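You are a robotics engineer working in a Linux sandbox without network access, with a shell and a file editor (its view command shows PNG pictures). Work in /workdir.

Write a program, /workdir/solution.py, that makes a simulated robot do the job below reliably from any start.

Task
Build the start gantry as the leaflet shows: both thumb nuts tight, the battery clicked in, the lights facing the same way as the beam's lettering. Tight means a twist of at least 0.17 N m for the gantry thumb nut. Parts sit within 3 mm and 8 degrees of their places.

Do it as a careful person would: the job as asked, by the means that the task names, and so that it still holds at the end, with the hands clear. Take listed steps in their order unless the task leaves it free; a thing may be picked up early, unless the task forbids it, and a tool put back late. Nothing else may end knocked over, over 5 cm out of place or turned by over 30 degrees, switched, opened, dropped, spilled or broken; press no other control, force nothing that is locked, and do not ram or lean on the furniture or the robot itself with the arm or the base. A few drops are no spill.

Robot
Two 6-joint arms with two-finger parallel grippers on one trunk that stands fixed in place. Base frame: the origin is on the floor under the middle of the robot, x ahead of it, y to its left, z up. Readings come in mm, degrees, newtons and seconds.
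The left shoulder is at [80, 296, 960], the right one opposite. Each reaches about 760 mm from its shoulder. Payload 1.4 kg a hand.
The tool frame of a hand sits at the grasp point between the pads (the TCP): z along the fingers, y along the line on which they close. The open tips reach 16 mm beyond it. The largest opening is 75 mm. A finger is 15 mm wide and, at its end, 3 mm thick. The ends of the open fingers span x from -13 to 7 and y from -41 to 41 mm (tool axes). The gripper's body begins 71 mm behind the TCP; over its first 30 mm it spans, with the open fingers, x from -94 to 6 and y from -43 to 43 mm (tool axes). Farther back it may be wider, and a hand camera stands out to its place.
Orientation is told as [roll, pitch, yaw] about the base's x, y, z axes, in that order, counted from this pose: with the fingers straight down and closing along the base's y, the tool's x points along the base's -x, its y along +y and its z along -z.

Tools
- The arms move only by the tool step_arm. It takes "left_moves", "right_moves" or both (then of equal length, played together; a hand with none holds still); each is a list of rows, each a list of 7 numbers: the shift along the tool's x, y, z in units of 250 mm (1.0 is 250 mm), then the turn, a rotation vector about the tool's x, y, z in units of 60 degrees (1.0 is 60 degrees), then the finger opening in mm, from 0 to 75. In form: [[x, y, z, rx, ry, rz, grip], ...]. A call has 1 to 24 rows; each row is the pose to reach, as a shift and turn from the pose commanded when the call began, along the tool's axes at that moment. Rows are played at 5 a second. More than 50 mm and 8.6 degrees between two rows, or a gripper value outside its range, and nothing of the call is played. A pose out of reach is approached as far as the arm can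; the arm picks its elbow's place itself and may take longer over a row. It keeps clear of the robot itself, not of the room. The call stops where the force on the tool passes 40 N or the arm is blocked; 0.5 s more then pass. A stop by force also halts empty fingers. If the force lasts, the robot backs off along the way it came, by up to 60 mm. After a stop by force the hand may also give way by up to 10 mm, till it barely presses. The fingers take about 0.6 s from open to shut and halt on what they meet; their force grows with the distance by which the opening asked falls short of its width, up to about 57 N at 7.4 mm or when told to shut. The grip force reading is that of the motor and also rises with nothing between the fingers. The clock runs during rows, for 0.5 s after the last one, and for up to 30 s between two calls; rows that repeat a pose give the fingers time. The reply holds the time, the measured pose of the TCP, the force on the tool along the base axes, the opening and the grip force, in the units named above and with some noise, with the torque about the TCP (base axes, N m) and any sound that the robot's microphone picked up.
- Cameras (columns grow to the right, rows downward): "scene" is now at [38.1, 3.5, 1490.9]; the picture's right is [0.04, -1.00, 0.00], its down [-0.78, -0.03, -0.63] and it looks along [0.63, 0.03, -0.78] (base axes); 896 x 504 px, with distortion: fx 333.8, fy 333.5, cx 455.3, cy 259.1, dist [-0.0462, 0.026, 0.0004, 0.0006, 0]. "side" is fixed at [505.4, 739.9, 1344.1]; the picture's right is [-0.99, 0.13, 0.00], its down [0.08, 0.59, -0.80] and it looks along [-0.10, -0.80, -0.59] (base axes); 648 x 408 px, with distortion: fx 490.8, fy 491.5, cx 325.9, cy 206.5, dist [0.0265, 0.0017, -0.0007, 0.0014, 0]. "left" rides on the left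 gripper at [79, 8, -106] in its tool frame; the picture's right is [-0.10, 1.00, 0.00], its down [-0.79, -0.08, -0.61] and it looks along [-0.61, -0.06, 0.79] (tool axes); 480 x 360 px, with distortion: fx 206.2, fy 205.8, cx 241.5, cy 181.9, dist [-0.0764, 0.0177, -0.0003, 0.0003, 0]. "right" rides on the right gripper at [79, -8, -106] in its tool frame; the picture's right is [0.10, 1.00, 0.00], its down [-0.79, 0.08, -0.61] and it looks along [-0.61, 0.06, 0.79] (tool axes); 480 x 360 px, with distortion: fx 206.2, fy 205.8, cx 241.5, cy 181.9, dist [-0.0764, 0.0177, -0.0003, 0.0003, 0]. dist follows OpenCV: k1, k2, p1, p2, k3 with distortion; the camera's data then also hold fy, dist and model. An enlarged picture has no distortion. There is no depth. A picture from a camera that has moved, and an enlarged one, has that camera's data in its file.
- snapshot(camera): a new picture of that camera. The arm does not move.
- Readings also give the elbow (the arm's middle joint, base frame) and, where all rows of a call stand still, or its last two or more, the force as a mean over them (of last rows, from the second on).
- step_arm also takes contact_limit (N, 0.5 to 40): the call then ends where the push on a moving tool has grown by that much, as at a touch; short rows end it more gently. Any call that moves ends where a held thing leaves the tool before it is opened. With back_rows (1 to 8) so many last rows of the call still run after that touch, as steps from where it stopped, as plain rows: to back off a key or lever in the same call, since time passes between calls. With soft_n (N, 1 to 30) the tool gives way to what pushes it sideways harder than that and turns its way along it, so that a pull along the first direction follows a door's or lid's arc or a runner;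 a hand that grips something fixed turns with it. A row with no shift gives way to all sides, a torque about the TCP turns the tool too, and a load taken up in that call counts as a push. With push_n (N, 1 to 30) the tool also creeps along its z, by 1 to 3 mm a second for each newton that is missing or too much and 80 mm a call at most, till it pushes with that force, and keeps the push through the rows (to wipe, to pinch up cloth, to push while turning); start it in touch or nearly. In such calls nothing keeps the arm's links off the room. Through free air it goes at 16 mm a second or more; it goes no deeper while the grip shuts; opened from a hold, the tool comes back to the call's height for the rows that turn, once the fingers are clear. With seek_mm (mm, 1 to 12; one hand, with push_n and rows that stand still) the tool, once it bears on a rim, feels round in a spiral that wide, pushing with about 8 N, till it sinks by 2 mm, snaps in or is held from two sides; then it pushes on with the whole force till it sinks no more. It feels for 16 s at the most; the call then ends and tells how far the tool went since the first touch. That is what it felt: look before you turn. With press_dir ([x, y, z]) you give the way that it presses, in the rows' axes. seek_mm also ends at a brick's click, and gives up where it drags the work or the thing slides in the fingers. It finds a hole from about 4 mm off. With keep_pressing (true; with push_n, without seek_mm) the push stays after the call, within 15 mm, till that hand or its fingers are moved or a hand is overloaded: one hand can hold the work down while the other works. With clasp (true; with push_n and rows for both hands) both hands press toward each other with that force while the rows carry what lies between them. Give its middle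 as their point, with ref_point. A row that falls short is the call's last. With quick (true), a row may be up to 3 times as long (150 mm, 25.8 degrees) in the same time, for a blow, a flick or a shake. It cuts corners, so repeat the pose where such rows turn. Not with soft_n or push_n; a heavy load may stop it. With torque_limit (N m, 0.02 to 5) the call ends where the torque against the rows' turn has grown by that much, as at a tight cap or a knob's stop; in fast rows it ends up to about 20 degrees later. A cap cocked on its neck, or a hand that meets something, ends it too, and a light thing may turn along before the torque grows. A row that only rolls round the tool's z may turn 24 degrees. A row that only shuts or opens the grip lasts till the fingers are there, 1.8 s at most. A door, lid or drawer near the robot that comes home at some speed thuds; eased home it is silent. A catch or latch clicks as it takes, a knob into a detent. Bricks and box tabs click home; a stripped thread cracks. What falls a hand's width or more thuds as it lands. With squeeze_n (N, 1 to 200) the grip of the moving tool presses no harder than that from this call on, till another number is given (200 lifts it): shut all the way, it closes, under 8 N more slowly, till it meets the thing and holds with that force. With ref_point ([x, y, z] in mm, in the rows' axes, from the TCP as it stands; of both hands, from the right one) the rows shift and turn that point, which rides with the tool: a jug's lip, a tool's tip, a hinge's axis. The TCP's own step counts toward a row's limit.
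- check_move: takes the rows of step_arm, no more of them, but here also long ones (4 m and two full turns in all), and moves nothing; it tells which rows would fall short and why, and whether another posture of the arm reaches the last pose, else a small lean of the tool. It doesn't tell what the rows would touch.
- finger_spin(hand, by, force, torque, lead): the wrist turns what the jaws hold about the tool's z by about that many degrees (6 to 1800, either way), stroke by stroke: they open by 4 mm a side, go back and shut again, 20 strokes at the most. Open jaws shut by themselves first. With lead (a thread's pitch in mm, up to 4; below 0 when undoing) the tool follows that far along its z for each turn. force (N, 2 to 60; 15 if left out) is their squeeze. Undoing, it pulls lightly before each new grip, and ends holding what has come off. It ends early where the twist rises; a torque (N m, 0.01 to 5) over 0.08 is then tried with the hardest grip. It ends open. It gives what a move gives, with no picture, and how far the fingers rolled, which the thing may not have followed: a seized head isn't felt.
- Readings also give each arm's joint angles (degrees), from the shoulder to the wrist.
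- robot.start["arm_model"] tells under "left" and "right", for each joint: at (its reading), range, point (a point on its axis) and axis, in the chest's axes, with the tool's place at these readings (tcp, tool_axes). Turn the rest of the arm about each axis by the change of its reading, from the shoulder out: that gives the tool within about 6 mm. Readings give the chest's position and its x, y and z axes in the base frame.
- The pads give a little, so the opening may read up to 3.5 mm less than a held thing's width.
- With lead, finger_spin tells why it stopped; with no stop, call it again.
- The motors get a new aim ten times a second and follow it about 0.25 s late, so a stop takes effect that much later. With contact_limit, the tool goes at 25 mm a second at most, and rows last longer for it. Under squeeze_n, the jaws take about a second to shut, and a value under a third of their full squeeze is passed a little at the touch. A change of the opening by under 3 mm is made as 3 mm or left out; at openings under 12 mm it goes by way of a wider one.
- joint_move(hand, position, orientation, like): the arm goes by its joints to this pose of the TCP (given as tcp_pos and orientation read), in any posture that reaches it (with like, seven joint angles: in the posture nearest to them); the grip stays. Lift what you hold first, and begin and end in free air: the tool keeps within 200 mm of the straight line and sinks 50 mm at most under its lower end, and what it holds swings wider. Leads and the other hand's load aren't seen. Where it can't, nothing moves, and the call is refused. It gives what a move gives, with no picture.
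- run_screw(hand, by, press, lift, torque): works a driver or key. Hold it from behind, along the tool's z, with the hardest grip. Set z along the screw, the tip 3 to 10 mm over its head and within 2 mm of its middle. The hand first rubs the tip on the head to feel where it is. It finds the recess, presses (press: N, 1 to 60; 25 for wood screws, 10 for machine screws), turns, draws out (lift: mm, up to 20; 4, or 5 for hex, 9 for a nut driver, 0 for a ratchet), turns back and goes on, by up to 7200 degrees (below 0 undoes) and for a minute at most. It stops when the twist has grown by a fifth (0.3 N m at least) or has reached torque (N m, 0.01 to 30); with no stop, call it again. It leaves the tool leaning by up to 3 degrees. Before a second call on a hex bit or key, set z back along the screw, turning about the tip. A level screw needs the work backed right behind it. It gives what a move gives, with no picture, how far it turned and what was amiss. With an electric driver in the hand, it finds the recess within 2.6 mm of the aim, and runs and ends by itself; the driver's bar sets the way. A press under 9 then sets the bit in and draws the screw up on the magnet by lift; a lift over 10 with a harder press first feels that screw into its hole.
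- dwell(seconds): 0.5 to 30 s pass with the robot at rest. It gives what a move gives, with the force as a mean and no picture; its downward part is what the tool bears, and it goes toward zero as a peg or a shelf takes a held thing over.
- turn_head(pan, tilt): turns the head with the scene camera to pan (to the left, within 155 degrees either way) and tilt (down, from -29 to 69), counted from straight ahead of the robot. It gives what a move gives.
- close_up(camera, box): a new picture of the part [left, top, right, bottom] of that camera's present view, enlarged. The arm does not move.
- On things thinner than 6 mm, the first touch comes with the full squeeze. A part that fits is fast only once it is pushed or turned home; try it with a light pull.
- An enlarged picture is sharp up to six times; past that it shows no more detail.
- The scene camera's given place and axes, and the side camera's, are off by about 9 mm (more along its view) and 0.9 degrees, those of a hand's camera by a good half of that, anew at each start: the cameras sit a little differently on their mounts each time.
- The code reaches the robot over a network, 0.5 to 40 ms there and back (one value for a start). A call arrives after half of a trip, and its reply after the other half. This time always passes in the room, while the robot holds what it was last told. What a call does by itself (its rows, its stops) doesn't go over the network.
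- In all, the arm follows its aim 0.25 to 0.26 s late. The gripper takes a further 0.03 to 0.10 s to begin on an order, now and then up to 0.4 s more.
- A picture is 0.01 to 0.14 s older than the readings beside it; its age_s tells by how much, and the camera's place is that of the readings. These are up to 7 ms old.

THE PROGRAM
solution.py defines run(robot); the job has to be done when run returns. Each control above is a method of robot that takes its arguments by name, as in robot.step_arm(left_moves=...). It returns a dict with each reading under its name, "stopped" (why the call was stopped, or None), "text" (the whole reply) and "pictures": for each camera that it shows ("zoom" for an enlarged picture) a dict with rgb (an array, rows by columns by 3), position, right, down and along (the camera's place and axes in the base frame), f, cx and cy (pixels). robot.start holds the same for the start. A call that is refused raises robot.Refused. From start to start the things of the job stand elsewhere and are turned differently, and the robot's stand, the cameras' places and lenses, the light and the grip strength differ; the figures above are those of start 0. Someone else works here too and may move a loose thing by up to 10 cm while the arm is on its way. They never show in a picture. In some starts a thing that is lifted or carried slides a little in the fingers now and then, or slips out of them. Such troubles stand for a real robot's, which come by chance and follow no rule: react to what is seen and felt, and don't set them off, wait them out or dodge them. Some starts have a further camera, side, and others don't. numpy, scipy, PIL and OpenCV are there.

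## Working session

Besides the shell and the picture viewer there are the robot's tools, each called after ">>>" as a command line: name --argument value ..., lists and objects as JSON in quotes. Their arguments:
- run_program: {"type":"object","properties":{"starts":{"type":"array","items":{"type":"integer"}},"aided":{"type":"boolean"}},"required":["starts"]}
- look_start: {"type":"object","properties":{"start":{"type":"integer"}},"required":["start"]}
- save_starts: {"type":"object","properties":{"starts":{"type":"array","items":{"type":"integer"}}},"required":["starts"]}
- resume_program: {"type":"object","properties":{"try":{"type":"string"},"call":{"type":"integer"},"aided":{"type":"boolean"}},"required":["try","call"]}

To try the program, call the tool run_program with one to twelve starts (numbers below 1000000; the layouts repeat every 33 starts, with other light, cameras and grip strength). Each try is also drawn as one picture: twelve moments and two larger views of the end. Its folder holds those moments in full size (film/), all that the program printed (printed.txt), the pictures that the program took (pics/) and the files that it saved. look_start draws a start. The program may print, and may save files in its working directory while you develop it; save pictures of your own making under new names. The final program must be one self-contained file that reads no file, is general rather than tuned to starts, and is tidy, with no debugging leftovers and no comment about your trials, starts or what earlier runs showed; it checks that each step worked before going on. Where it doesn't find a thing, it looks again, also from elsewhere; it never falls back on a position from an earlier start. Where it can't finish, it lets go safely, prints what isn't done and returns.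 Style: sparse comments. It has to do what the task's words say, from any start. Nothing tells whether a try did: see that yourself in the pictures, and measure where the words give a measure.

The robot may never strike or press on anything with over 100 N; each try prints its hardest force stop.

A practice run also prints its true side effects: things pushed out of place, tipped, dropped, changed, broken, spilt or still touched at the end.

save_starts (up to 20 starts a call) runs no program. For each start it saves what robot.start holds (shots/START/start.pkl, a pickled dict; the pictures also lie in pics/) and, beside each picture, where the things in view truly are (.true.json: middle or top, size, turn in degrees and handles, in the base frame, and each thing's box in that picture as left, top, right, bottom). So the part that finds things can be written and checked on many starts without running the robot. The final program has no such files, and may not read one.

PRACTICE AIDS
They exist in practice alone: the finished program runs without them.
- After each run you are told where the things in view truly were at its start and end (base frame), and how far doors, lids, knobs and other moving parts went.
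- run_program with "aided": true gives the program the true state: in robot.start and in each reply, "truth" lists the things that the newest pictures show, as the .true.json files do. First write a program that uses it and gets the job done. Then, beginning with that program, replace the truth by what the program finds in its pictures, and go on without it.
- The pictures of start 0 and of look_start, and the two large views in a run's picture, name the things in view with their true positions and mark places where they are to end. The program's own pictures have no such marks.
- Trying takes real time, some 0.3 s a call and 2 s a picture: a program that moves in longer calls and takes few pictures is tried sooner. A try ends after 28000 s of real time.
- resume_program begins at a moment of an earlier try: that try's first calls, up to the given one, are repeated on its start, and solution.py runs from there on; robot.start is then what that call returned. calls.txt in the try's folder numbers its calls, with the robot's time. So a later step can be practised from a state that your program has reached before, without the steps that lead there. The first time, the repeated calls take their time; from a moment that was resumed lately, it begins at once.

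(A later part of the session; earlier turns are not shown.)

View /workdir/v/m.png

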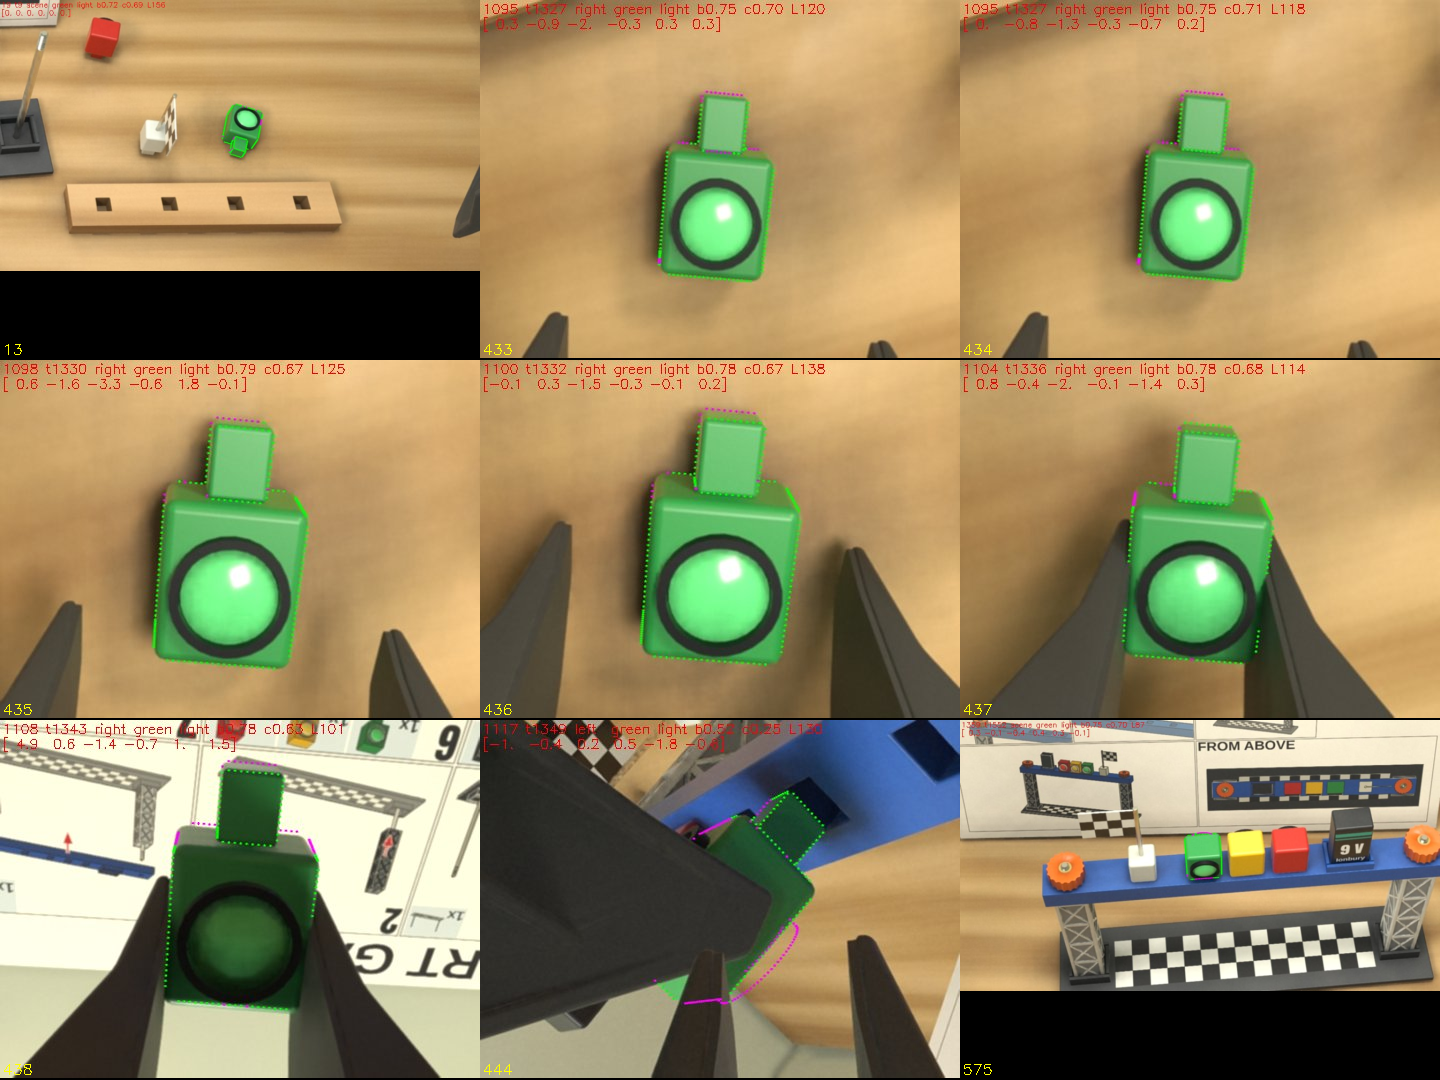

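```bash
cd /workdir && cat src/c_vision.py && grep -n "def light_shape" -A16 src/b_shapes.py && grep -n "def flag_shape" -A22 src/b_shapes.py
```

```text
# ---------------------------------------------------------------- pictures

def soft(x):
    return 1 / (1 + np.exp(-np.clip(x, -20, 20)))


class View:
    """An undistorted picture with its camera; `pose` has the picture's right, down and along as its axes."""

    def __init__(self, picture, pose, wood):
        self.pose, self.f = pose, picture['f']
        self.middle = np.array([picture['cx'], picture['cy']])
        image = cv2.GaussianBlur(picture['rgb'].astype(np.float32) + 5, (0, 0), 0.7)
        self.size = np.array(image.shape[1::-1])
        some = image[::4, ::4].reshape(-1, 3)
        u, v = np.log(some[:, 0] / some[:, 1]), np.log(some[:, 2] / some[:, 1])
        woody = (u > 0.07) & (u < 0.4) & (v < -0.3) & (v > -0.62) & (some[:, 1] > 90)
        self.wood = np.median(some[woody], axis=0) if woody.mean() > 0.2 else np.asarray(wood)
        self.image = image * (np.array([200, 162, 106]) / self.wood).astype(np.float32)
        self.tone = np.sqrt(self.image)
        self.maps = {}

    def colour(self, kind):
        """How much each pixel looks like that colour, from 0 to 1."""
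        if kind not in self.maps:
            r, g, b = cv2.split(self.image)
            u, v, light = np.log(r / g), np.log(b / g), np.maximum(r, g)
            plain = soft((0.36 - (u - v)) / 0.04) * soft((0.3 - np.hypot(u, v + 0.08)) / 0.04)
            self.maps[kind] = {
                ANY: lambda: np.full_like(r, 0.5),
                RED: lambda: soft((u - 0.4) / 0.04) * soft((v + 0.58 * u) / 0.05),
                ORANGE: lambda: soft((u - 0.42) / 0.03) * soft((-0.58 * u - v) / 0.05) * soft((v + 1.1 + u) / 0.1),
                YELLOW: lambda: soft((0.5 - u) / 0.04) * soft((u + 0.08) / 0.03)
                * soft((-0.5 - 1.2 * abs(u) - v) / 0.06),
                GREEN: lambda: soft((-0.18 - u) / 0.04) * soft((-0.24 - v) / 0.04),
                TEAL: lambda: soft((-0.4 - u) / 0.07) * soft((v + 0.28) / 0.05) * soft((0.12 - v) / 0.05),
                BLUE: lambda: soft((v - 0.16) / 0.04) * soft((v - u - 0.25) / 0.05),
                GREY: lambda: plain * soft((light - 62) / 8),
                WHITE: lambda: soft((0.46 - (u - v)) / 0.04) * soft((u + 0.2) / 0.04) * soft((light - 105) / 12),
                DARK: lambda: soft((62 - light) / 7 + plain * 8) * soft((0.65 - np.hypot(u, v)) / 0.08),
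                GLOSSY: lambda: np.maximum(soft((78 - light) / 8) * soft((0.75 - np.hypot(u, v)) / 0.08), 0.75 * plain),
                SHADE: lambda: soft((0.62 * cv2.blur(light, (41, 41)) - light) / 8),
                CHEQUER: lambda: 2 * np.minimum(*(self.blurred(soft(x / 10) * soft((60 - r + b) / 6), 6)
                                                  for x in (b - 150, 90 - light))),
                WOOD: lambda: soft((u - v - 0.42) / 0.04) * soft((0.42 - u) / 0.03) * soft((u - 0.05) / 0.03)
                * soft((v + 0.88) / 0.05) * soft((light - 60) / 8),
            }[kind]().astype(np.float32)
        return self.maps[kind]

    def blurred(self, image, mm):
        """Blurs by so many millimetres on the table."""
        side = int(1.6 * mm * self.f / (self.pose[2, 3] - TABLE)) | 1
        for _ in range(3):
            image = cv2.blur(image, (side, side))
        return image

    def project(self, points):
        c = (np.atleast_2d(points) - self.pose[:3, 3]) @ self.pose[:3, :3]
        depth = np.maximum(c[:, 2], 1.0)
        return c[:, :2] / depth[:, None] * self.f + self.middle, depth

    def holds(self, uv, margin=2):
        u, v = uv[..., 0], uv[..., 1]
        return (u > margin) & (v > margin) & (u < self.size[0] - 1 - margin) & (v < self.size[1] - 1 - margin)

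    def ray(self, uv):
        return unit(lifted((np.atleast_2d(uv) - self.middle) / self.f, 1) @ self.pose[:3, :3].T)

    def on_plane(self, uv, z):
        d = self.ray(uv)
        return self.pose[:3, 3] + d * ((z - self.pose[2, 3]) / d[:, 2:])

    def hidden(self, points, blockers):
        out = np.zeros(len(points), bool)
        for shape, T in blockers:
            back = inv(T)
            out |= shape.hides(apply(back, points), apply(back, self.pose[:3, 3]))
        return out


def sample(image, uv):
    return cv2.remap(image, uv.astype(np.float32), None, cv2.INTER_LINEAR, borderMode=cv2.BORDER_REPLICATE)


def model_edges(view, shape, T, blockers):
    """The model's edge samples in sight, with their places, the ways across them and how they are seen."""
    E, eye = shape.edges, apply(inv(T), view.pose[:3, 3])
    sight = unit(eye - E[:, :3])
    f1, f2 = (sight * E[:, 6:9]).sum(1), (sight * E[:, 9:12]).sum(1)
    painted = (E[:, 6:9] * E[:, 9:12]).sum(1) > 0.999
    outline, flatter = (f1 - shape.gloss) * (f2 - shape.gloss) < 0, np.minimum(f1, f2)
    mirrored = ~painted & (flatter > shape.gloss) & (flatter < 3.2 * shape.gloss)
    keep = outline | mirrored | ((E[:, 16] > 0) & (flatter > 0.12 + 2.4 * shape.gloss))
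    E, sight, border = E[keep], sight[keep], (outline | painted)[keep]
    index = np.nonzero(keep)[0]  #D
    across = np.cross(E[:, 3:6], sight)
    slant = np.linalg.norm(across, axis=1)
    across = unit(across) * np.sign((across * E[:, 12:15]).sum(1))[:, None]
    P = E[:, :3] + E[:, 15:16] * np.where(border[:, None], across, unit(E[:, 12:15]))
    W = apply(T, P)
    keep = view.holds(view.project(W)[0], 3) & (slant > 0.2)
    keep[keep] = ~shape.hides(P[keep] + 0.3 * sight[keep], eye)
    keep[keep] = ~view.hidden(W[keep], blockers)
    global INDEX; INDEX = index[keep]  #D
    return (a[keep] for a in (E, P, across, border, slant))


def probes(view, shape, T, blockers=(), every=1):
    """Pixel, area and colour of the skin samples in sight; with an area below 0, of those round the outline."""
    S, eye = shape.skin[::every], apply(inv(T), view.pose[:3, 3])
    facing = (unit(eye - S[:, :3]) * S[:, 3:6]).sum(1)
    keep = (facing > 0.05) & (S[:, 7] != ANY)
    keep[keep] = ~shape.hides(S[keep, :3], eye)
    E, P, across, border, slant = (a[::2] for a in model_edges(view, shape, T, ()))
    P = P + 0.9 * shape.grain * across
    outside = border & (E[:, 17] != ANY)
    P = 2 * P - eye
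    outside[outside] = ~shape.hides(P[outside], eye)
    W = apply(T, np.vstack([S[keep, :3], P[outside]]))
    area = np.r_[(S[:, 6] * facing)[keep] * every, -3 * shape.grain * (E[:, 18] * slant)[outside]]
    seen = ~view.hidden(W, blockers)
    return view.project(W[seen])[0], area[seen], np.r_[S[keep, 7], E[outside, 17]][seen].astype(int)


def match(view, shape, T, shifts=np.zeros((1, 2)), blockers=(), every=1, surround=True):
    """For each shift in pixels: the area that has its expected colour, less the area that has not."""
    uv, area, kind = probes(view, shape, T, blockers, every)
    area = area if surround else area.clip(0)
    score = np.zeros(len(shifts))
    for k in np.unique(kind):
        at, own = uv[kind == k][None] + shifts[:, None], area[kind == k]
        score += ((2 * sample(view.colour(k), at) - (own > 0)) * view.holds(at)) @ own
    return score, np.maximum(area, 0) @ view.holds(uv) + 1e-6


def seen_edges(view, shape, T, blockers, span):
    """The model's edge samples in sight, each with the picture's edges found within `span` mm across it."""
    E, P, across, border, slant = model_edges(view, shape, T, blockers)
    if len(E) < 6:
        return None
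    W, across = apply(T, P), across @ T[:3, :3].T
    uv, depth = view.project(W)
    along = view.project(W + 0.1 * E[:, 3:6] @ T[:3, :3].T)[0] - uv
    normal = unit(np.c_[along[:, 1], -along[:, 0]])
    normal *= np.sign(((view.project(W + 0.1 * across)[0] - uv) * normal).sum(1))[:, None]
    scale = view.f / depth
    half = int(max(4, span * np.median(scale) + 3))
    steps = np.arange(-half, half + 1.0)
    at = uv[:, None] + steps[None, :, None] * normal[:, None]
    along = unit(along)[:, None]
    tone = sum(sample(view.tone, at + k * along) for k in (-1.2, 0, 1.2)) / 3
    slope = np.linalg.norm(tone[:, 2:] - tone[:, :-2], axis=2) * view.holds(at[:, 1:-1], 1)
    before, here, after = slope[:, :-2], slope[:, 1:-1], slope[:, 2:]
    strength = np.where((here > before) & (here >= after), here ** 2 / (here ** 2 + 0.9 ** 2), 0)
    offset = steps[2:-2] + 0.5 * (before - after) / np.minimum(before - 2 * here + after, -1e-6) * (strength > 0)
    kind = E[:, 17].astype(int)
    for k in np.unique(kind[kind != ANY]):
        rows = kind == k
        like = sample(view.colour(k), at[rows])
        inner, outer = like[:, :-4], like[:, 4:]
        strength[rows] *= (0.1 + 0.9 * inner) * np.where(border[rows, None], 1 - 0.7 * outer, 0.2 + 0.8 * outer)
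    best = np.argsort(-strength, axis=1)[:, :6]
    global LAST; LAST = INDEX, (P - E[:, :3]) / np.maximum(E[:, 15:16], 1e-9)  #D
    length = E[:, 18] * slant
    if (kind == TEAL).any():  # glare washes the battery's stripes out
        length *= 1 - 0.95 * (kind == TEAL) * sample(view.colour(WHITE), uv[None])[0]
    return dict(P=P, uv=uv, normal=normal, scale=scale, length=length, line=E[:, 19].astype(int),
                weight=np.minimum(length * scale / 6, 1),
                offset=np.take_along_axis(offset, best, 1), strength=np.take_along_axis(strength, best, 1))


def edge_terms(view, e, T, width):
    """Residuals in mm, their derivatives by a nudge of T, their weights, and how well each sample is backed."""
    W = apply(T, e['P'])
    uv = view.project(W)[0]
    miss = e['offset'] - ((uv - e['uv']) * e['normal']).sum(1)[:, None]
    sigma = np.maximum(width * e['scale'], 0.7)[:, None]
    share = e['strength'] * np.exp(-0.5 * (miss / sigma) ** 2)
    total = share.sum(1)
    residual = (share * miss).sum(1) / (total + 1e-9) / e['scale']
    slope = np.c_[e['normal'], -((uv - view.middle) * e['normal']).sum(1) / view.f] @ view.pose[:3, :3].T
    J = np.c_[slope, np.cross(W - T[:3, 3], slope)]
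    backing = total / (total + 0.1)
    noise = 0.25 ** 2 + (0.8 / e['scale']) ** 2 + 0.3 * width ** 2
    return residual, J, e['weight'] * backing / noise, backing


def normal_equations(found, T, width):
    """The information and the pull on T, and how well each sample is backed.

    All edges may seem a little too far out or in, and each line a little on its own; that much says nothing."""
    M, backings = np.zeros((8, 8)), []
    for view, e in found:
        residual, J, weight, backing = edge_terms(view, e, T, width)
        A = np.c_[J, np.hypot(0.35 / e['scale'], 0.08), residual]
        own = np.hypot(0.15 / e['scale'], 0.06)
        sums = np.array([np.bincount(e['line'], weight * own * column) for column in (*A.T, own)])
        M += (A.T * weight) @ A - sums[:8] / (1 + sums[8]) @ sums[:8].T
        backings.append(backing)
    M -= np.outer(M[6], M[6]) / (1 + M[6, 6])
    return M[:6, :6], M[:6, 7], np.concatenate(backings)


Fit = collections.namedtuple('Fit', 'score pose information backed length coloured')


def fit(views, shape, T, prior, blockers=(), width=1.6, expected=None):
    """Moves T till the shape's edges lie on the pictures', starting `width` mm wide; `prior` is an information."""
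    expected = T if expected is None else expected
    for width in np.geomspace(width, shape.rough, max(2, round(math.log2(2 * width / shape.rough)))):
        found = [(v, seen_edges(v, shape, T, blockers, 2.5 * width)) for v in views]
        found = [(v, e) for v, e in found if e is not None]
        if not found:
            return Fit(-1e3, T, np.zeros((6, 6)), 0.0, 0.0, 0.0)
        for _ in range(5):
            H, pull, backing = normal_equations(found, T, width)
            T = nudged(T, np.linalg.solve(H + prior, pull + prior @ gap(expected, T)))
    length = np.concatenate([e['length'] for _, e in found])
    (colour,), area = match(views[0], shape, T, blockers=blockers)
    off = gap(T, expected)
    return Fit(length @ (backing - 0.5) + colour / 12 - off @ prior @ off, T, H, np.average(backing, weights=length),
               length.sum(), max(colour / (area + 10), -1))


def slide(view, shape, T, span, blockers=(), level=False):
    """Shifts T across the view, or over the table, to where its colours match best."""
    for reach, n in ((span, 8), (span / 6, 3)):
        centre = apply(T, shape.centre)
        a, b = (EX, EY) if level else view.pose[:3, :2].T
        grid = np.array([i * a + j * b for i in range(-n, n + 1) for j in range(-n, n + 1)]) * reach / n
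        score, _ = match(view, shape, T, view.project(centre + grid)[0] - view.project(centre)[0], blockers)
        T = tf(grid[np.argmax(score - 0.2 * np.linalg.norm(grid, axis=1))]) @ T
    return T


def track(views, shape, T, cov, spread, blockers, start=None):
    """The best fit of a shape that is expected at T, with that covariance and `spread` mm of doubt in its outline."""
    cov = 3 * cov + variance(0.3, 0.15)
    prior, random = np.linalg.inv(cov), np.random.default_rng(0)
    best = max((fit(views, shape, T if start is None else start, prior, blockers, width, T)
                for width in (0.5, np.clip(1.5 * spread, 1.1, 2.4))), key=lambda f: f.score)
    if best.length < 25:
        return best
    for k in range(int(np.clip(2 * spread, 1, 24))):
        if best.backed > (0.8 if spread > 6 else 0.7) and (k or spread < 1.6):
            break
        guess = nudged(best.pose if k % 2 else T, 0.5 * random.multivariate_normal(np.zeros(6), cov) * (k > 0))
        guess = slide(views[0], shape, guess, 4 + 3 * spread, blockers)
        best = max(best, fit(views, shape, guess, prior, blockers, 2.4, T), key=lambda f: f.score)
    off = gap(best.pose, T)
    if off @ prior @ off > 5:
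        freer = fit(views, shape, best.pose, prior / 12, blockers, 1.6, T)
        best = freer if freer.backed > best.backed + 0.025 else best
    return best


def resting(shape, R, xy):
    """The pose of a shape that lies on the table, turned by R, with its middle over xy."""
    low = (shape.corners @ R.T)[:, 2].min()
    return tf(np.r_[np.asarray(xy)[:2] - (R @ shape.centre)[:2], TABLE - low], R)


def guesses(view, shape, rests, heart, point, span, blockers, keep):
    """The resting poses whose colours match best, with the shape's `heart` about in line with a point."""
    found = []
    every = max(1, len(shape.skin) // 600) | 1
    grid = np.array([(i, j, 0) for i in range(-6, 7) for j in range(-6, 7)]) * span / 6
    for R, period in rests:
        centre = view.on_plane(view.project(point)[0], apply(resting(shape, R, (0, 0)), heart)[2])[0]
        shifts = view.project(centre + grid)[0] - view.project(centre)[0]
        for yaw in np.linspace(0, period * RAD, math.ceil(period / min(20, 600 / shape.reach)), endpoint=False):
            T = tf(centre, rz(yaw) @ R) @ tf(-heart)
            score, _ = match(view, shape, T, shifts, blockers, every)
            found.append((score.max(), tf(grid[score.argmax()]) @ T))
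    found.sort(key=lambda f: -f[0])
    best = []
    for _, T in found:
        if len(best) < keep and all(np.linalg.norm(gap(T, B)[3:]) > 25 * RAD for B in best):
            best.append(T)
    return best
211:def light_shape(colour):
212-    s = Shape(1.0, 2.0)
213-    p = D('peg', 5.0)
214-    s.box(-p, p, -p, p, 0, PEG, colour, radius=D('pegr', 0.5))
215-    s.box(-D('lw', 12), D('lw', 12), -D('ld', 10), D('ld', 10), D('l0', PEG), D('l1', 40), colour, radius=D('lr', 2.0))
216-    s.prism(ring(D('ringr', 10.0), 24, (0, D('ringz', 26.6))), D('ld', 10), D('ringd', 13), DARK, FRONT)
217-    s.mark(ring(D('ringi', 8.7), 24, (0, D('ringz', 26.6))), D('ringd', 13), ANY, FRONT)
218-    return s.done()
219-
220-
221-def flag_shape():
222-    s = Shape(1.0, 2.0)
223-    p = D('peg', 5.0)
224-    s.box(-p, p, -p, p, 0, PEG, WHITE, radius=D('pegr', 0.5))
225-    s.box(-D('fw', 9), D('fw', 9), -D('fw', 9), D('fw', 9), D('f0', PEG), D('f1', 34.0), WHITE, radius=D('fr', 1.5))
226-    s.prism(ring(D('poler', 1.5), 8), D('f1', 34.0), D('pole1', 88), ANY)
227-    x0, x1, z0, z1 = D('cx0', 1.2), D('cx1', 37.3), D('cz0', 59), D('cz1', 86)
221:def flag_shape():
222-    s = Shape(1.0, 2.0)
223-    p = D('peg', 5.0)
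224-    s.box(-p, p, -p, p, 0, PEG, WHITE, radius=D('pegr', 0.5))
225-    s.box(-D('fw', 9), D('fw', 9), -D('fw', 9), D('fw', 9), D('f0', PEG), D('f1', 34.0), WHITE, radius=D('fr', 1.5))
226-    s.prism(ring(D('poler', 1.5), 8), D('f1', 34.0), D('pole1', 88), ANY)
227-    x0, x1, z0, z1 = D('cx0', 1.2), D('cx1', 37.3), D('cz0', 59), D('cz1', 86)
228-    s.box(x0, x1, -0.4, 0.4, z0, z1, WHITE, edges=False)
229-    for F, sign in ((FRONT, 1), (BACK, -1)):
230-        for i, j in itertools.product(range(4), range(3)):
231-            a, b = sorted(sign * (x0 + (x1 - x0) * k / 4) for k in (i, i + 1))
232-            s.mark(rectangle(a, b, z0 + (z1 - z0) * j / 3, z0 + (z1 - z0) * (j + 1) / 3), 0.4, ANY, F)
233-    return s.done()
234-
235-
236-def hand_shape(width):
237-    """The fingers at this opening and the gripper's body, in the tool's frame."""
238-    s = Shape(1.0, 4.0)
239-    stations = ((-62, -80, 1, 25), (-45, D('b3', -56.2), D('i3', 2.4), D('t3', 21.7)), (D('z2', -11.1), D('b2', -29.7), D('i2', 1.0), D('t2', 7.55)),
240-                (D('z1', 2.4), D('b1', -16.9), D('i1', 0.12), D('t1', 5.15)), (16, D('b0', -4.65), D('i0', 0.13), D('t0', 2.7)))
241-    for side in (1, -1):
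242-        rings = [lifted(rectangle(back, 6.5, *sorted(side * (width / 2 + np.array(faces)))), z)
243-                 for z, back, *faces in stations]
```

```bash
cd /workdir && cat src/h_job.py
```

```text
# ---------------------------------------------------------------- handling

PARKED = {hand: np.array([22 * side, -25, 30, 70, 0, 0]) * RAD for hand, side in SIDE.items()}
GAZE = np.array([-math.sin(25 * RAD), 0, math.cos(25 * RAD)])
SCENERY = ('leaflet', 'rack')
HOVERS = ((85, 10), (40, 45), (60, 0))
FIRM = 200


def sliding(shift, angle):
    """The covariance of a thing's slide between the fingers."""
    return variance((shift, 0.03, shift), (0.05, angle, 0.05))


class Hands:
    """Finds, picks up, carries and puts down the things."""

    def __init__(self, robot):
        self.robot, self.belief, self.things = robot, Belief(), all_things()
        self.arms = {hand: Arm(robot, self.belief, hand) for hand in SIDE}
        self.eyes = Eyes(robot, self.belief, self.arms, self.things)
        self.grasps = {name: Grasps(thing) for name, thing in self.things.items() if thing.pinches}
        self.balls = {name: shape_balls(thing.shape, tf()) for name, thing in self.things.items()}
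        self.pad_give, self.shoved, self.misses = 2.2, collections.Counter(), collections.Counter()

    def pose(self, name):
        return self.belief.pose(name)

    def held(self, hand):
        return next((name for name in self.eyes.known if self.belief.parent[name] == hand), None)

    def holder(self, name):
        return next((hand for hand in SIDE if self.held(hand) == name), None)

    def lose(self, name):
        self.belief.hand_over(name, None)
        self.eyes.known.remove(name)

    def loose(self):
        return [name for name in self.eyes.known if name in self.grasps and self.belief.parent[name] is None]

    def layout(self, *without):
        return [(name, self.pose(name)) for name in self.eyes.known
                if name not in without and self.belief.parent[name] not in SIDE]

    def world(self, hand, *without):
        return World(self.eyes, hand, self.layout(*without))

    def worlds(self, layout):
        return {hand: World(self.eyes, hand, layout, PARKED[OTHER[hand]]) for hand in SIDE}

    def elbow_room(self, name, poses, layout, edges=True):
        """How far a thing would keep from the others and from the table's edges, at each of these poses."""
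        balls = self.balls[name]
        P = balls[:, :3] @ poses[:, :3, :3].swapaxes(1, 2) + poses[:, None, :3, 3]
        x, y, _ = np.moveaxis(apply(inv(self.pose('table')), P), -1, 0)
        spare = np.min([-x - 20, x + TABLE_DEPTH, y - 20, TABLE_WIDTH - y - 20], axis=0) + (0 if edges else 1e3)
        for other, T in layout:
            for B, half in self.things[other].shape.blocks:
                spare = np.minimum(spare, block_distance(P, T @ B, half))
        return (spare - balls[:, 3]).min(1)

    def near(self, layout, distance):
        """The loose things within a distance of those in a layout, the nearest first."""
        spare = {name: self.elbow_room(name, self.pose(name)[None], layout, False)[0] for name in self.loose()}
        return sorted((name for name in spare if spare[name] < distance), key=spare.get)

    def rests(self, name, layout, any_tilt=False):
        """Free poses in which to put a thing down, tilt by tilt, with what each costs."""
        thing = self.things[name]
        grid = lifted(list(itertools.product(range(240, 561, 20), range(-440, 441, 20))), 0)
        remote = np.hypot(grid[:, 0] - 380, np.maximum(abs(grid[:, 1]) - 60, 0) / 2)
        for (R, period), tippy in zip(thing.rests, thing.tippy):
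            poses, costs = [], []
            for yaw in range(0, period, 30) if any_tilt or tippy < LAST_RESORT else ():
                options = np.tile(resting(thing.shape, rz(yaw * RAD) @ R, (0, 0)), (len(grid), 1, 1))
                options[:, :3, 3] += grid
                if not yaw or np.ptp((thing.shape.corners @ R.T)[:, :2], axis=0).max() > 42:
                    spare = self.elbow_room(name, options, layout)
                merit = np.where(spare > 20, np.minimum(spare, 80) - 0.4 * remote, -np.inf)
                for _ in range(12):
                    if merit.max() > -np.inf:
                        k = merit.argmax()
                        poses.append(options[k])
                        costs.append(tippy + 10 / spare[k])
                        merit[np.linalg.norm(grid - grid[k], axis=1) < 75] = -np.inf
            if poses:
                yield np.array(poses), costs

    def travel(self, hand, q, width=None):
        arm, name = self.arms[hand], self.held(hand)
        load = shape_balls(self.things[name].shape, self.belief.local[name]) if name else np.zeros((0, 4))
        path = self.world(hand).route(arm.q, q, max(arm.width, width or 0), load)
        if width:
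            arm.grip = float(width)
        arm.follow(path, 36 if name else 45)
        arm.regain()

    def park(self, hand):
        if abs(self.arms[hand].q - PARKED[hand]).max() > 8 * RAD:
            self.travel(hand, PARKED[hand])

    def look(self, hand, name, more=0.0):
        camera = hand + ' camera'
        view = self.eyes.picture(camera, self.eyes.corners(name), 6 + 3 * self.eyes.spread(camera, name))
        return self.eyes.measure([view], name, more)

    def viewpoints(self, hand, point, distance, margin, steep=(0.6, 1)):
        """Postures from which the hand's camera sees a point, the easiest first; `steep` bounds the sine of its dip."""
        arm, world = self.arms[hand], self.world(hand)
        poses = np.array([tf(point, rz(way * RAD) @ ry(lean * RAD) @ rz(roll * RAD) @ OVER)
                          for way in range(0, 360, 20) for lean in (10, 30, 50, 70) for roll in range(0, 360, 30)])
        poses = poses @ tf(-MOUNT - distance * GAZE)
        q = arm.solve(poses)
        cameras = (poses @ tf(MOUNT))[:, :3, 3]
        dip = (cameras[:, 2] - point[2]) / distance
        good = (room(q) > 6) & (dip > steep[0]) & (dip <= steep[1])
        good[good] = world.clearance(q[good], arm.width, enough=margin + 1) > margin if good.any() else []
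        for name, T in self.layout():
            good[good] = ~self.things[name].shape.hides(apply(inv(T), cameras[good]), apply(inv(T), point + (0, 0, 25)))
        return sorted(q[good], key=lambda q: abs(q - arm.q) @ JOINT_ARMS + 2000 / room(q))

    def missing(self):
        return [name for name in self.things if name not in self.eyes.known]

    def review(self, view):
        """Searches a picture for the things that have left their places, and for all that are missing."""
        moved = [name for name in self.loose() + ['base'] * (view.camera == SCENE)
                 if name in self.eyes.known and self.eyes.gone(view, name)]
        self.note(f'{moved} seem gone in {view.camera}') if moved else 0  #D
        for name in moved + self.missing():
            if view.camera == SCENE or name in self.grasps:
                self.eyes.find(view, name)

    def survey(self):
        self.review(self.eyes.overview())

    def search(self, wanted):
        """Looks for missing things: with the head's camera, and then with the hands' from place to place."""
        for hand in SIDE:
            self.park(hand)
        self.survey()
        places = [np.array([x, y, TABLE]) for y in (130, 380, -130, -380) for x in (540, 330)]
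        while places and set(wanted) & set(self.missing()):
            last = [self.pose(name)[:3, 3] for name in wanted if name in self.missing() and name in self.belief.local]
            point = places.pop(int(cdist(places, last).min(1).argmin()) if last else 0)
            hand = 'left' if point[1] > 0 else 'right'
            self.park(OTHER[hand])
            for q in self.viewpoints(hand, point, 320, 45)[:1]:
                self.travel(hand, q, 60)
                self.look(hand, 'base')
                self.review(self.eyes.picture(hand + ' camera'))

    def find_afresh(self, names):
        for name in names:
            self.lose(name)
        self.search(names)

    def calibrate(self, hand):
        """Learns where the hand's camera sits and how the joints misread, from three views of the base that agree."""
        arm, taken, agreeing, before = self.arms[hand], [], 0, self.belief.copy()
        self.park(OTHER[hand])
        for along in (40, 0, 80) * 3:
            point = self.pose('base')[:3, 3] + (0, along * SIDE[hand], 10)
            options = self.viewpoints(hand, point, 290, 25 if agreeing else 45, (0.7, 1))[:40]
            if not options:
                continue
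            self.travel(hand, max(options, key=lambda q: min([abs(q - t)[2:].sum() for t in taken], default=0)), 60)
            taken.append(arm.q)
            self.eyes.check_fingers(hand)
            if self.look(hand, 'base', 0.06):
                agreeing += 1
            if agreeing and self.eyes.surprise > 3 * SURPRISING:
                self.note('calibration starts afresh')  #D
                self.belief.restore(before)
                agreeing = 0
            if agreeing == 3:
                return
        if not agreeing:
            raise Trouble(f'the {hand} camera did not make out the base')

    def recognise(self, hand, name):
        """Makes sure of how a loose thing lies, from close by. Returns whether it lies about as believed."""
        thing, camera, before = self.things[name], hand + ' camera', self.pose(name)
        span = 6 + 2.5 * self.eyes.spread(camera, name)
        view = self.eyes.picture(camera, self.eyes.corners(name), span + 10)
        seen = self.eyes.identify(view, name, apply(before, thing.spine.mean(0)), span, before)
        seen = seen._replace(pose=seen.pose @ nearest_twin(thing, seen.pose, before))
        good = (seen.backed > self.eyes.least(name) + 0.08 and seen.coloured > 0.1
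                and not self.eyes.taken(name, seen.pose))
        if good and np.linalg.norm(gap(seen.pose, before)[3:]) > 25 * RAD:
            self.eyes.lay(camera, name, seen)
            return False
        found = self.eyes.measure([view], name, start=seen.pose if good else None)
        if found is False:
            self.lose(name)
            if not self.eyes.find(self.eyes.picture(camera), name):
                self.eyes.phantoms.append((name, apply(before, thing.shape.centre)))
        return found is not False

    def approach(self, hand, name, G, width):
        """Brings the fingers round a thing, looking at it on the way; open ones open wider where there is room."""
        arm, world, tool = self.arms[hand], self.world(hand), self.pose(name) @ G
        way_in = arm.solve(np.array([backed_off(tool, back) for back in (0, 20, 40)]))
        if width > OPENING and world.clearance(way_in, width + 10).min() > 4:
            width += 10
        hovers = arm.solve(np.array([raised(backed_off(tool, back), up) for back, up in HOVERS]))
        hover = next((q for q in hovers if room(q) > 2 and world.clearance(q[None], width)[0] > 8), way_in[-1])
        self.travel(hand, hover, width)
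        if name in self.loose() and not self.recognise(hand, name):
            raise Changed(f'the {name} does not lie as expected')
        self.review(self.eyes.picture(hand + ' camera'))
        if name not in self.loose():
            self.look(hand, 'base')
        for back in (24, 0):
            tool = self.pose(name) @ G
            if np.isinf(self.world(hand, name).cost(tool[None], width, 10, slack=1)[0]):
                raise Changed(f'the {name} is not free to be taken so')
            arm.line(*([backed_off(tool, 40), backed_off(tool, back)] if back else [raised(tool, 1.5)]))
            if self.look(hand, name) is False:
                self.belief.loosen(name, variance((4, 4, 0), (0, 0, 5)))
                if name != 'base' and name not in self.loose():
                    self.lose(name)
                raise Trouble(f'the {name} is no longer there')
            if back:
                arm.settle(backed_off(self.pose(name) @ G, back), across=2.5, up=3, tilt=3, yaw=3, tries=2)
        arm.settle(self.pose(name) @ G, across=1.2, up=1.0, tilt=2.5, yaw=3, tries=4)

    def shut(self, hand, name, width, squeeze=FIRM):
        """Shuts the fingers on a thing; too narrow a grip has caught only an edge, unless the pads are softer."""
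        arm = self.arms[hand]
        arm.fingers(0, squeeze_n=squeeze)
        if abs(arm.width - width) > 1.5 or arm.reply[hand + '_finger_force'] < min(0.7 * squeeze, 30):
            arm.fingers(0)
        self.note(f'width {arm.width} of {width} force {arm.reply[hand + "_finger_force"]}') if squeeze == FIRM else 0  #D
        if not -2.5 < width - arm.width < self.pad_give:
            self.pad_give = min(self.pad_give + 0.5 * (0 < width - arm.width < 4), 4)
            arm.fingers(width + OPENING)
            self.belief.loosen(name, variance((4, 4, 0), (0, 0, 5)))
            raise Trouble(f'the fingers did not shut on the {name}')

    def pick(self, name, move):
        hand, grasps, belief = move.hand, self.grasps[name], self.belief
        G, width = grasps.poses[move.grasp], grasps.widths[move.grasp]
        belief.relabel(name, move.twin)
        self.park(OTHER[hand])
        try:
            self.approach(hand, name, G, width + OPENING)
            self.shut(hand, name, width)
        except Trouble as trouble:
            self.misses[name] += 1
            grasps.shun(G, (0.2 if isinstance(trouble, Changed) else 1.5) * self.misses[name] ** 2)
            raise
        self.misses[name] = 0
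        belief.hand_over(name, hand)
        belief.loosen(name, variance((0.7, 3, 0.7), (3, 1.5, 4)), G[:3, 3])
        square = np.cross(belief.local[name][:3, :3] @ G[:3, 1], EY)
        centre = apply(belief.local[name], G[:3, 3])
        squared = tf(centre * (1, 0, 1), turn(square)) @ tf(-centre) @ belief.local[name]
        M = lever(centre - squared[:3, 3])
        belief.observe(hand, name, squared, M.T @ np.linalg.inv(variance((1e3, 0.3, 1e3), (0.6, 1e3, 0.6))) @ M)

    def sees_held(self, hand, name):
        """Measures the thing in the fingers, where it may have slid. Returns whether it was made out."""
        about, before, tries = inv(self.belief.local[name])[:3, 3], self.belief.copy(), []
        if self.arms[hand].width < 8:
            raise Trouble(f'the {name} has slipped out')
        for shift, angle, handicap in ((0.5, 1, 0), (5, 12, 0.04)):
            self.belief.restore(before)
            self.belief.loosen(name, sliding(shift, angle), about)
            found = self.look(hand, name, handicap - 0.06)
            if found is None or (found and self.eyes.merit > 0.07):
                return True
            tries += [(self.eyes.merit - handicap, self.belief.copy())] * found
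        if tries:
            self.belief.restore(max(tries, key=lambda found: found[0])[1])
        return bool(tries)

    def check_hold(self, hand, name):
        if not self.sees_held(hand, name):
            raise Trouble(f'the {name} has slipped in the fingers')

    def withdraw(self, hand):
        """Backs the open hand out along its fingers, or upward where that is freer."""
        arm, world = self.arms[hand], self.world(hand)
        options = []
        for back, up in ((40, 0), (30, 20), (25, 0), (0, 35), (0, 20), (12, 0)):
            q = arm.solve(np.array([raised(backed_off(arm.pose, back * k), up * k) for k in (0.3, 0.6, 1)]))
            if room(q).min() > -1:
                options.append((min(world.clearance(q, arm.width).min(), 3) - 0.1 * len(options), back, up))
        if options:
            _, back, up = max(options)
            arm.line(raised(backed_off(arm.pose, back), up), speed=12)

    def release(self, hand, name, parent):
        arm, width = self.arms[hand], self.arms[hand].width
        arm.fingers(width + 5)
        self.belief.hand_over(name, parent)
        arm.fingers(width + OPENING)
        self.withdraw(hand)

    def fitness(self, hand, name, poses, slack=2.5, **needs):
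        """What it costs to bring the held thing to each of these poses, and to let go of it there."""
        world = World(self.eyes, hand, self.layout(), PARKED[OTHER[hand]])
        return world.cost(poses @ inv(self.belief.local[name]), self.arms[hand].width + OPENING, slack=slack, **needs)

    def resting_place(self, name, hand, planned):
        """The planned pose for the held thing or else the best free one, and how much room the hand lacks there."""
        twins = self.things[name].twins
        for any_tilt in (False, True):
            free = [np.concatenate(column) for column in zip(*self.rests(name, self.layout(), any_tilt))]
            options = [(planned[None], [0])] if planned is not None else []
            for slack, (poses, extra) in itertools.product((2.5, 6, 12), options + [free] * bool(free)):
                poses = (poses[:, None] @ twins).reshape(-1, 4, 4)
                costs = self.fitness(hand, name, raised(poses, 1), slack) + np.repeat(extra, len(twins))
                if np.isfinite(costs.min()):
                    return poses[costs.argmin()], slack
        raise Trouble(f'no place was found to put the {name} down')

    def put_down(self, name, hand, planned=None):
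        arm, thing = self.arms[hand], self.things[name]
        T, slack = self.resting_place(name, hand, planned)

        def tool(over):
            return raised(T, over) @ inv(self.belief.local[name])

        def height():
            return self.eyes.corners(name)[:, 2].min() - TABLE

        self.travel(hand, arm.path([tool(28)])[0])
        sure = self.sees_held(hand, name)
        self.look(hand, 'base')
        self.review(self.eyes.picture(hand + ' camera'))
        if (self.elbow_room(name, T[None], self.layout(), False)[0] < 5
                or np.isinf(self.fitness(hand, name, raised(T, 2)[None], slack + 1)[0])):
            raise Changed(f'the place for the {name} is no longer free')
        if sure:
            arm.line(tool(7), speed=8)
            arm.settle(tool(6), across=5, up=2.5, tilt=1.5, yaw=6, tries=3)
        point = apply(self.belief.local[name], thing.shape.centre)
        for _ in range(3 if sure else 6):
            if arm.sink(np.clip(height() + 4, 8, 12), point) < 3 or height() < -2:
                break
        arm.relax()
        self.note(f'put down at height {height():.1f} off {gap(self.pose(name), T) / SC}')  #D
        self.release(hand, name, None)
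        self.eyes.lay_as_is(name)
        self.recognise(hand, name)

    def shoves(self, name):
        """Where the fingertips start, how they move, how hard they bear down, how the thing will then lie, and a cost.

        A low thing is hooked from behind or dragged by its top; a tall one, or a nut on its edge, is tipped over."""
        T, thing = self.pose(name), self.things[name]
        spot, top = apply(T, thing.spine.mean(0)), self.eyes.corners(name)[:, 2].max()
        ways = [sign * T[:3, axis] for axis in ((1,) if name == 'flag' else (0, 1)) for sign in (1, -1)]
        if name.startswith('nut') and abs(T[2, 2]) < 0.5:
            ways = [-unit(T[:3, 2] * (1, 1, 0))]
        for way in ways if top >= TABLE + 32 or len(ways) == 1 else ():
            spot[2] = top - 12 - 48 * (name == 'flag') + 6 * (top < TABLE + 44)
            R = turn(np.cross(EZ, way) * 90 * RAD) @ T[:3, :3]
            yield spot - 28 * way, 46 * way, 0, resting(thing.shape, R, spot + (top - TABLE + 25) / 2 * way), 0
        if top < TABLE + 32:
            B, half = max(thing.shape.blocks, key=lambda block: block[1].prod())
            spot[2] = apply(T @ B, half * CUBE)[:, 2].max() + 4
            for far, way in itertools.product((45, 85), lifted(ring(1, 12), 0)):
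                behind = next(t for t in itertools.count() if block_distance(spot - t * way, T @ B, half) > 9)
                yield spot - behind * way, (far + 8) * way, 3, tf(far * way) @ T, 0
                yield spot, far * way, 4, tf(far * way) @ T, 6

    def shove(self, name, keep_off, helps=lambda end: True):
        """Shifts a thing with the shut fingertips, if possible to a pose that helps. Returns whether it could."""
        if self.shoved[name] >= 6:
            return False
        T, layout, grasps, options = self.pose(name), self.layout(name), self.grasps[name], []
        round_it, without = self.worlds(layout + [(name, T)]), self.worlds(layout)
        turns = np.array([tf(R=rz(way * RAD) @ ry(lean * RAD) @ rz(roll * RAD) @ OVER) for way in range(0, 360, 15)
                          for lean in (10, 30, 45, 55, 62) for roll in range(0, 360, 20)])
        tips = turns[:, :3, :3] @ np.array([(x, y, 16) for x in (6.5, -4.65) for y in (-2.7, 2.7)]).T
        turns[:, :3, 3] = np.c_[-tips[:, :2].mean(2), -tips[:, 2].min(1)]
        for start, shift, force, end, risk in self.shoves(name):
            spare = self.elbow_room(name, np.array([nudged(T, gap(end, T) * k) for k in (0.4, 0.7, 1)]), layout)
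            if spare.min() < 8 or self.elbow_room(name, end[None], keep_off)[0] < 15:
                continue
            twins = end @ self.things[name].twins
            then = min((grasps.table(world, twins) + grasps.costs).min() for world in without.values())
            then = min(then, 8) + risk + 40 / spare[-1] + np.linalg.norm(end[:2, 3] - (400, 0)) / 200
            for hand in SIDE:
                tools = tf(start) @ turns
                cost = sum(without[hand].cost(tf(shift * k) @ tools, 1, rough=True) for k in (0, 1))
                tools = tools[np.argsort(cost)[:min(np.isfinite(cost).sum(), 150)]]
                if len(tools):
                    low = raised(tools, -1.5 * force)
                    cost = sum(without[hand].cost(tf(shift * k) @ low, 1) for k in (0.4, 1))
                    cost += round_it[hand].cost(tools, 1)
                    options.append((cost.min() / 2 + then, hand, tools[cost.argmin()], shift, force, end))
        options = sorted((option for option in options if np.isfinite(option[0])), key=lambda option: option[0])
        if not options:
            return False
        cost, hand, tool, shift, force, _ = next((option for option in options[:8] if helps(option[-1])), options[0])
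        self.note(f'== shove {name} {hand} {cost:.1f} tilt {math.acos(-tool[2, 2]) / RAD:.0f} by {shift} {force}')  #D
        arm = self.arms[hand]
        self.park(OTHER[hand])
        self.approach(hand, name, inv(T) @ tool, 1)
        self.shoved[name] += 1
        self.lose(name)
        if force:
            arm.sink(12, 16 * EZ)
        arm.send(*arm.commands(arm.path([tf(shift * k / 10) @ arm.pose for k in range(1, 11)]), -force))
        arm.line(raised(arm.pose, 30))
        self.withdraw(hand)
        self.search([name])
        return True

    def recover(self):
        """Gets both hands clear after a mishap; what is still held stays in the hand."""
        for hand, arm in self.arms.items():
            name = self.held(hand)
            arm.relax()
            if name and arm.width < 8:
                self.lose(name)
            if not self.held(hand):
                if arm.grip == 0:
                    arm.fingers(arm.width + OPENING)
                if self.world(hand).clearance(arm.q[None], arm.width)[0] < 10:
                    self.withdraw(hand)
        if 'base' in self.eyes.known:
            self.belief.loosen('base', variance((3, 3, 0), (0, 0, 1)))
            self.survey()

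    def note(self, text):  #D
        print(f'{self.robot.t:5.0f} {text}')  #D
```

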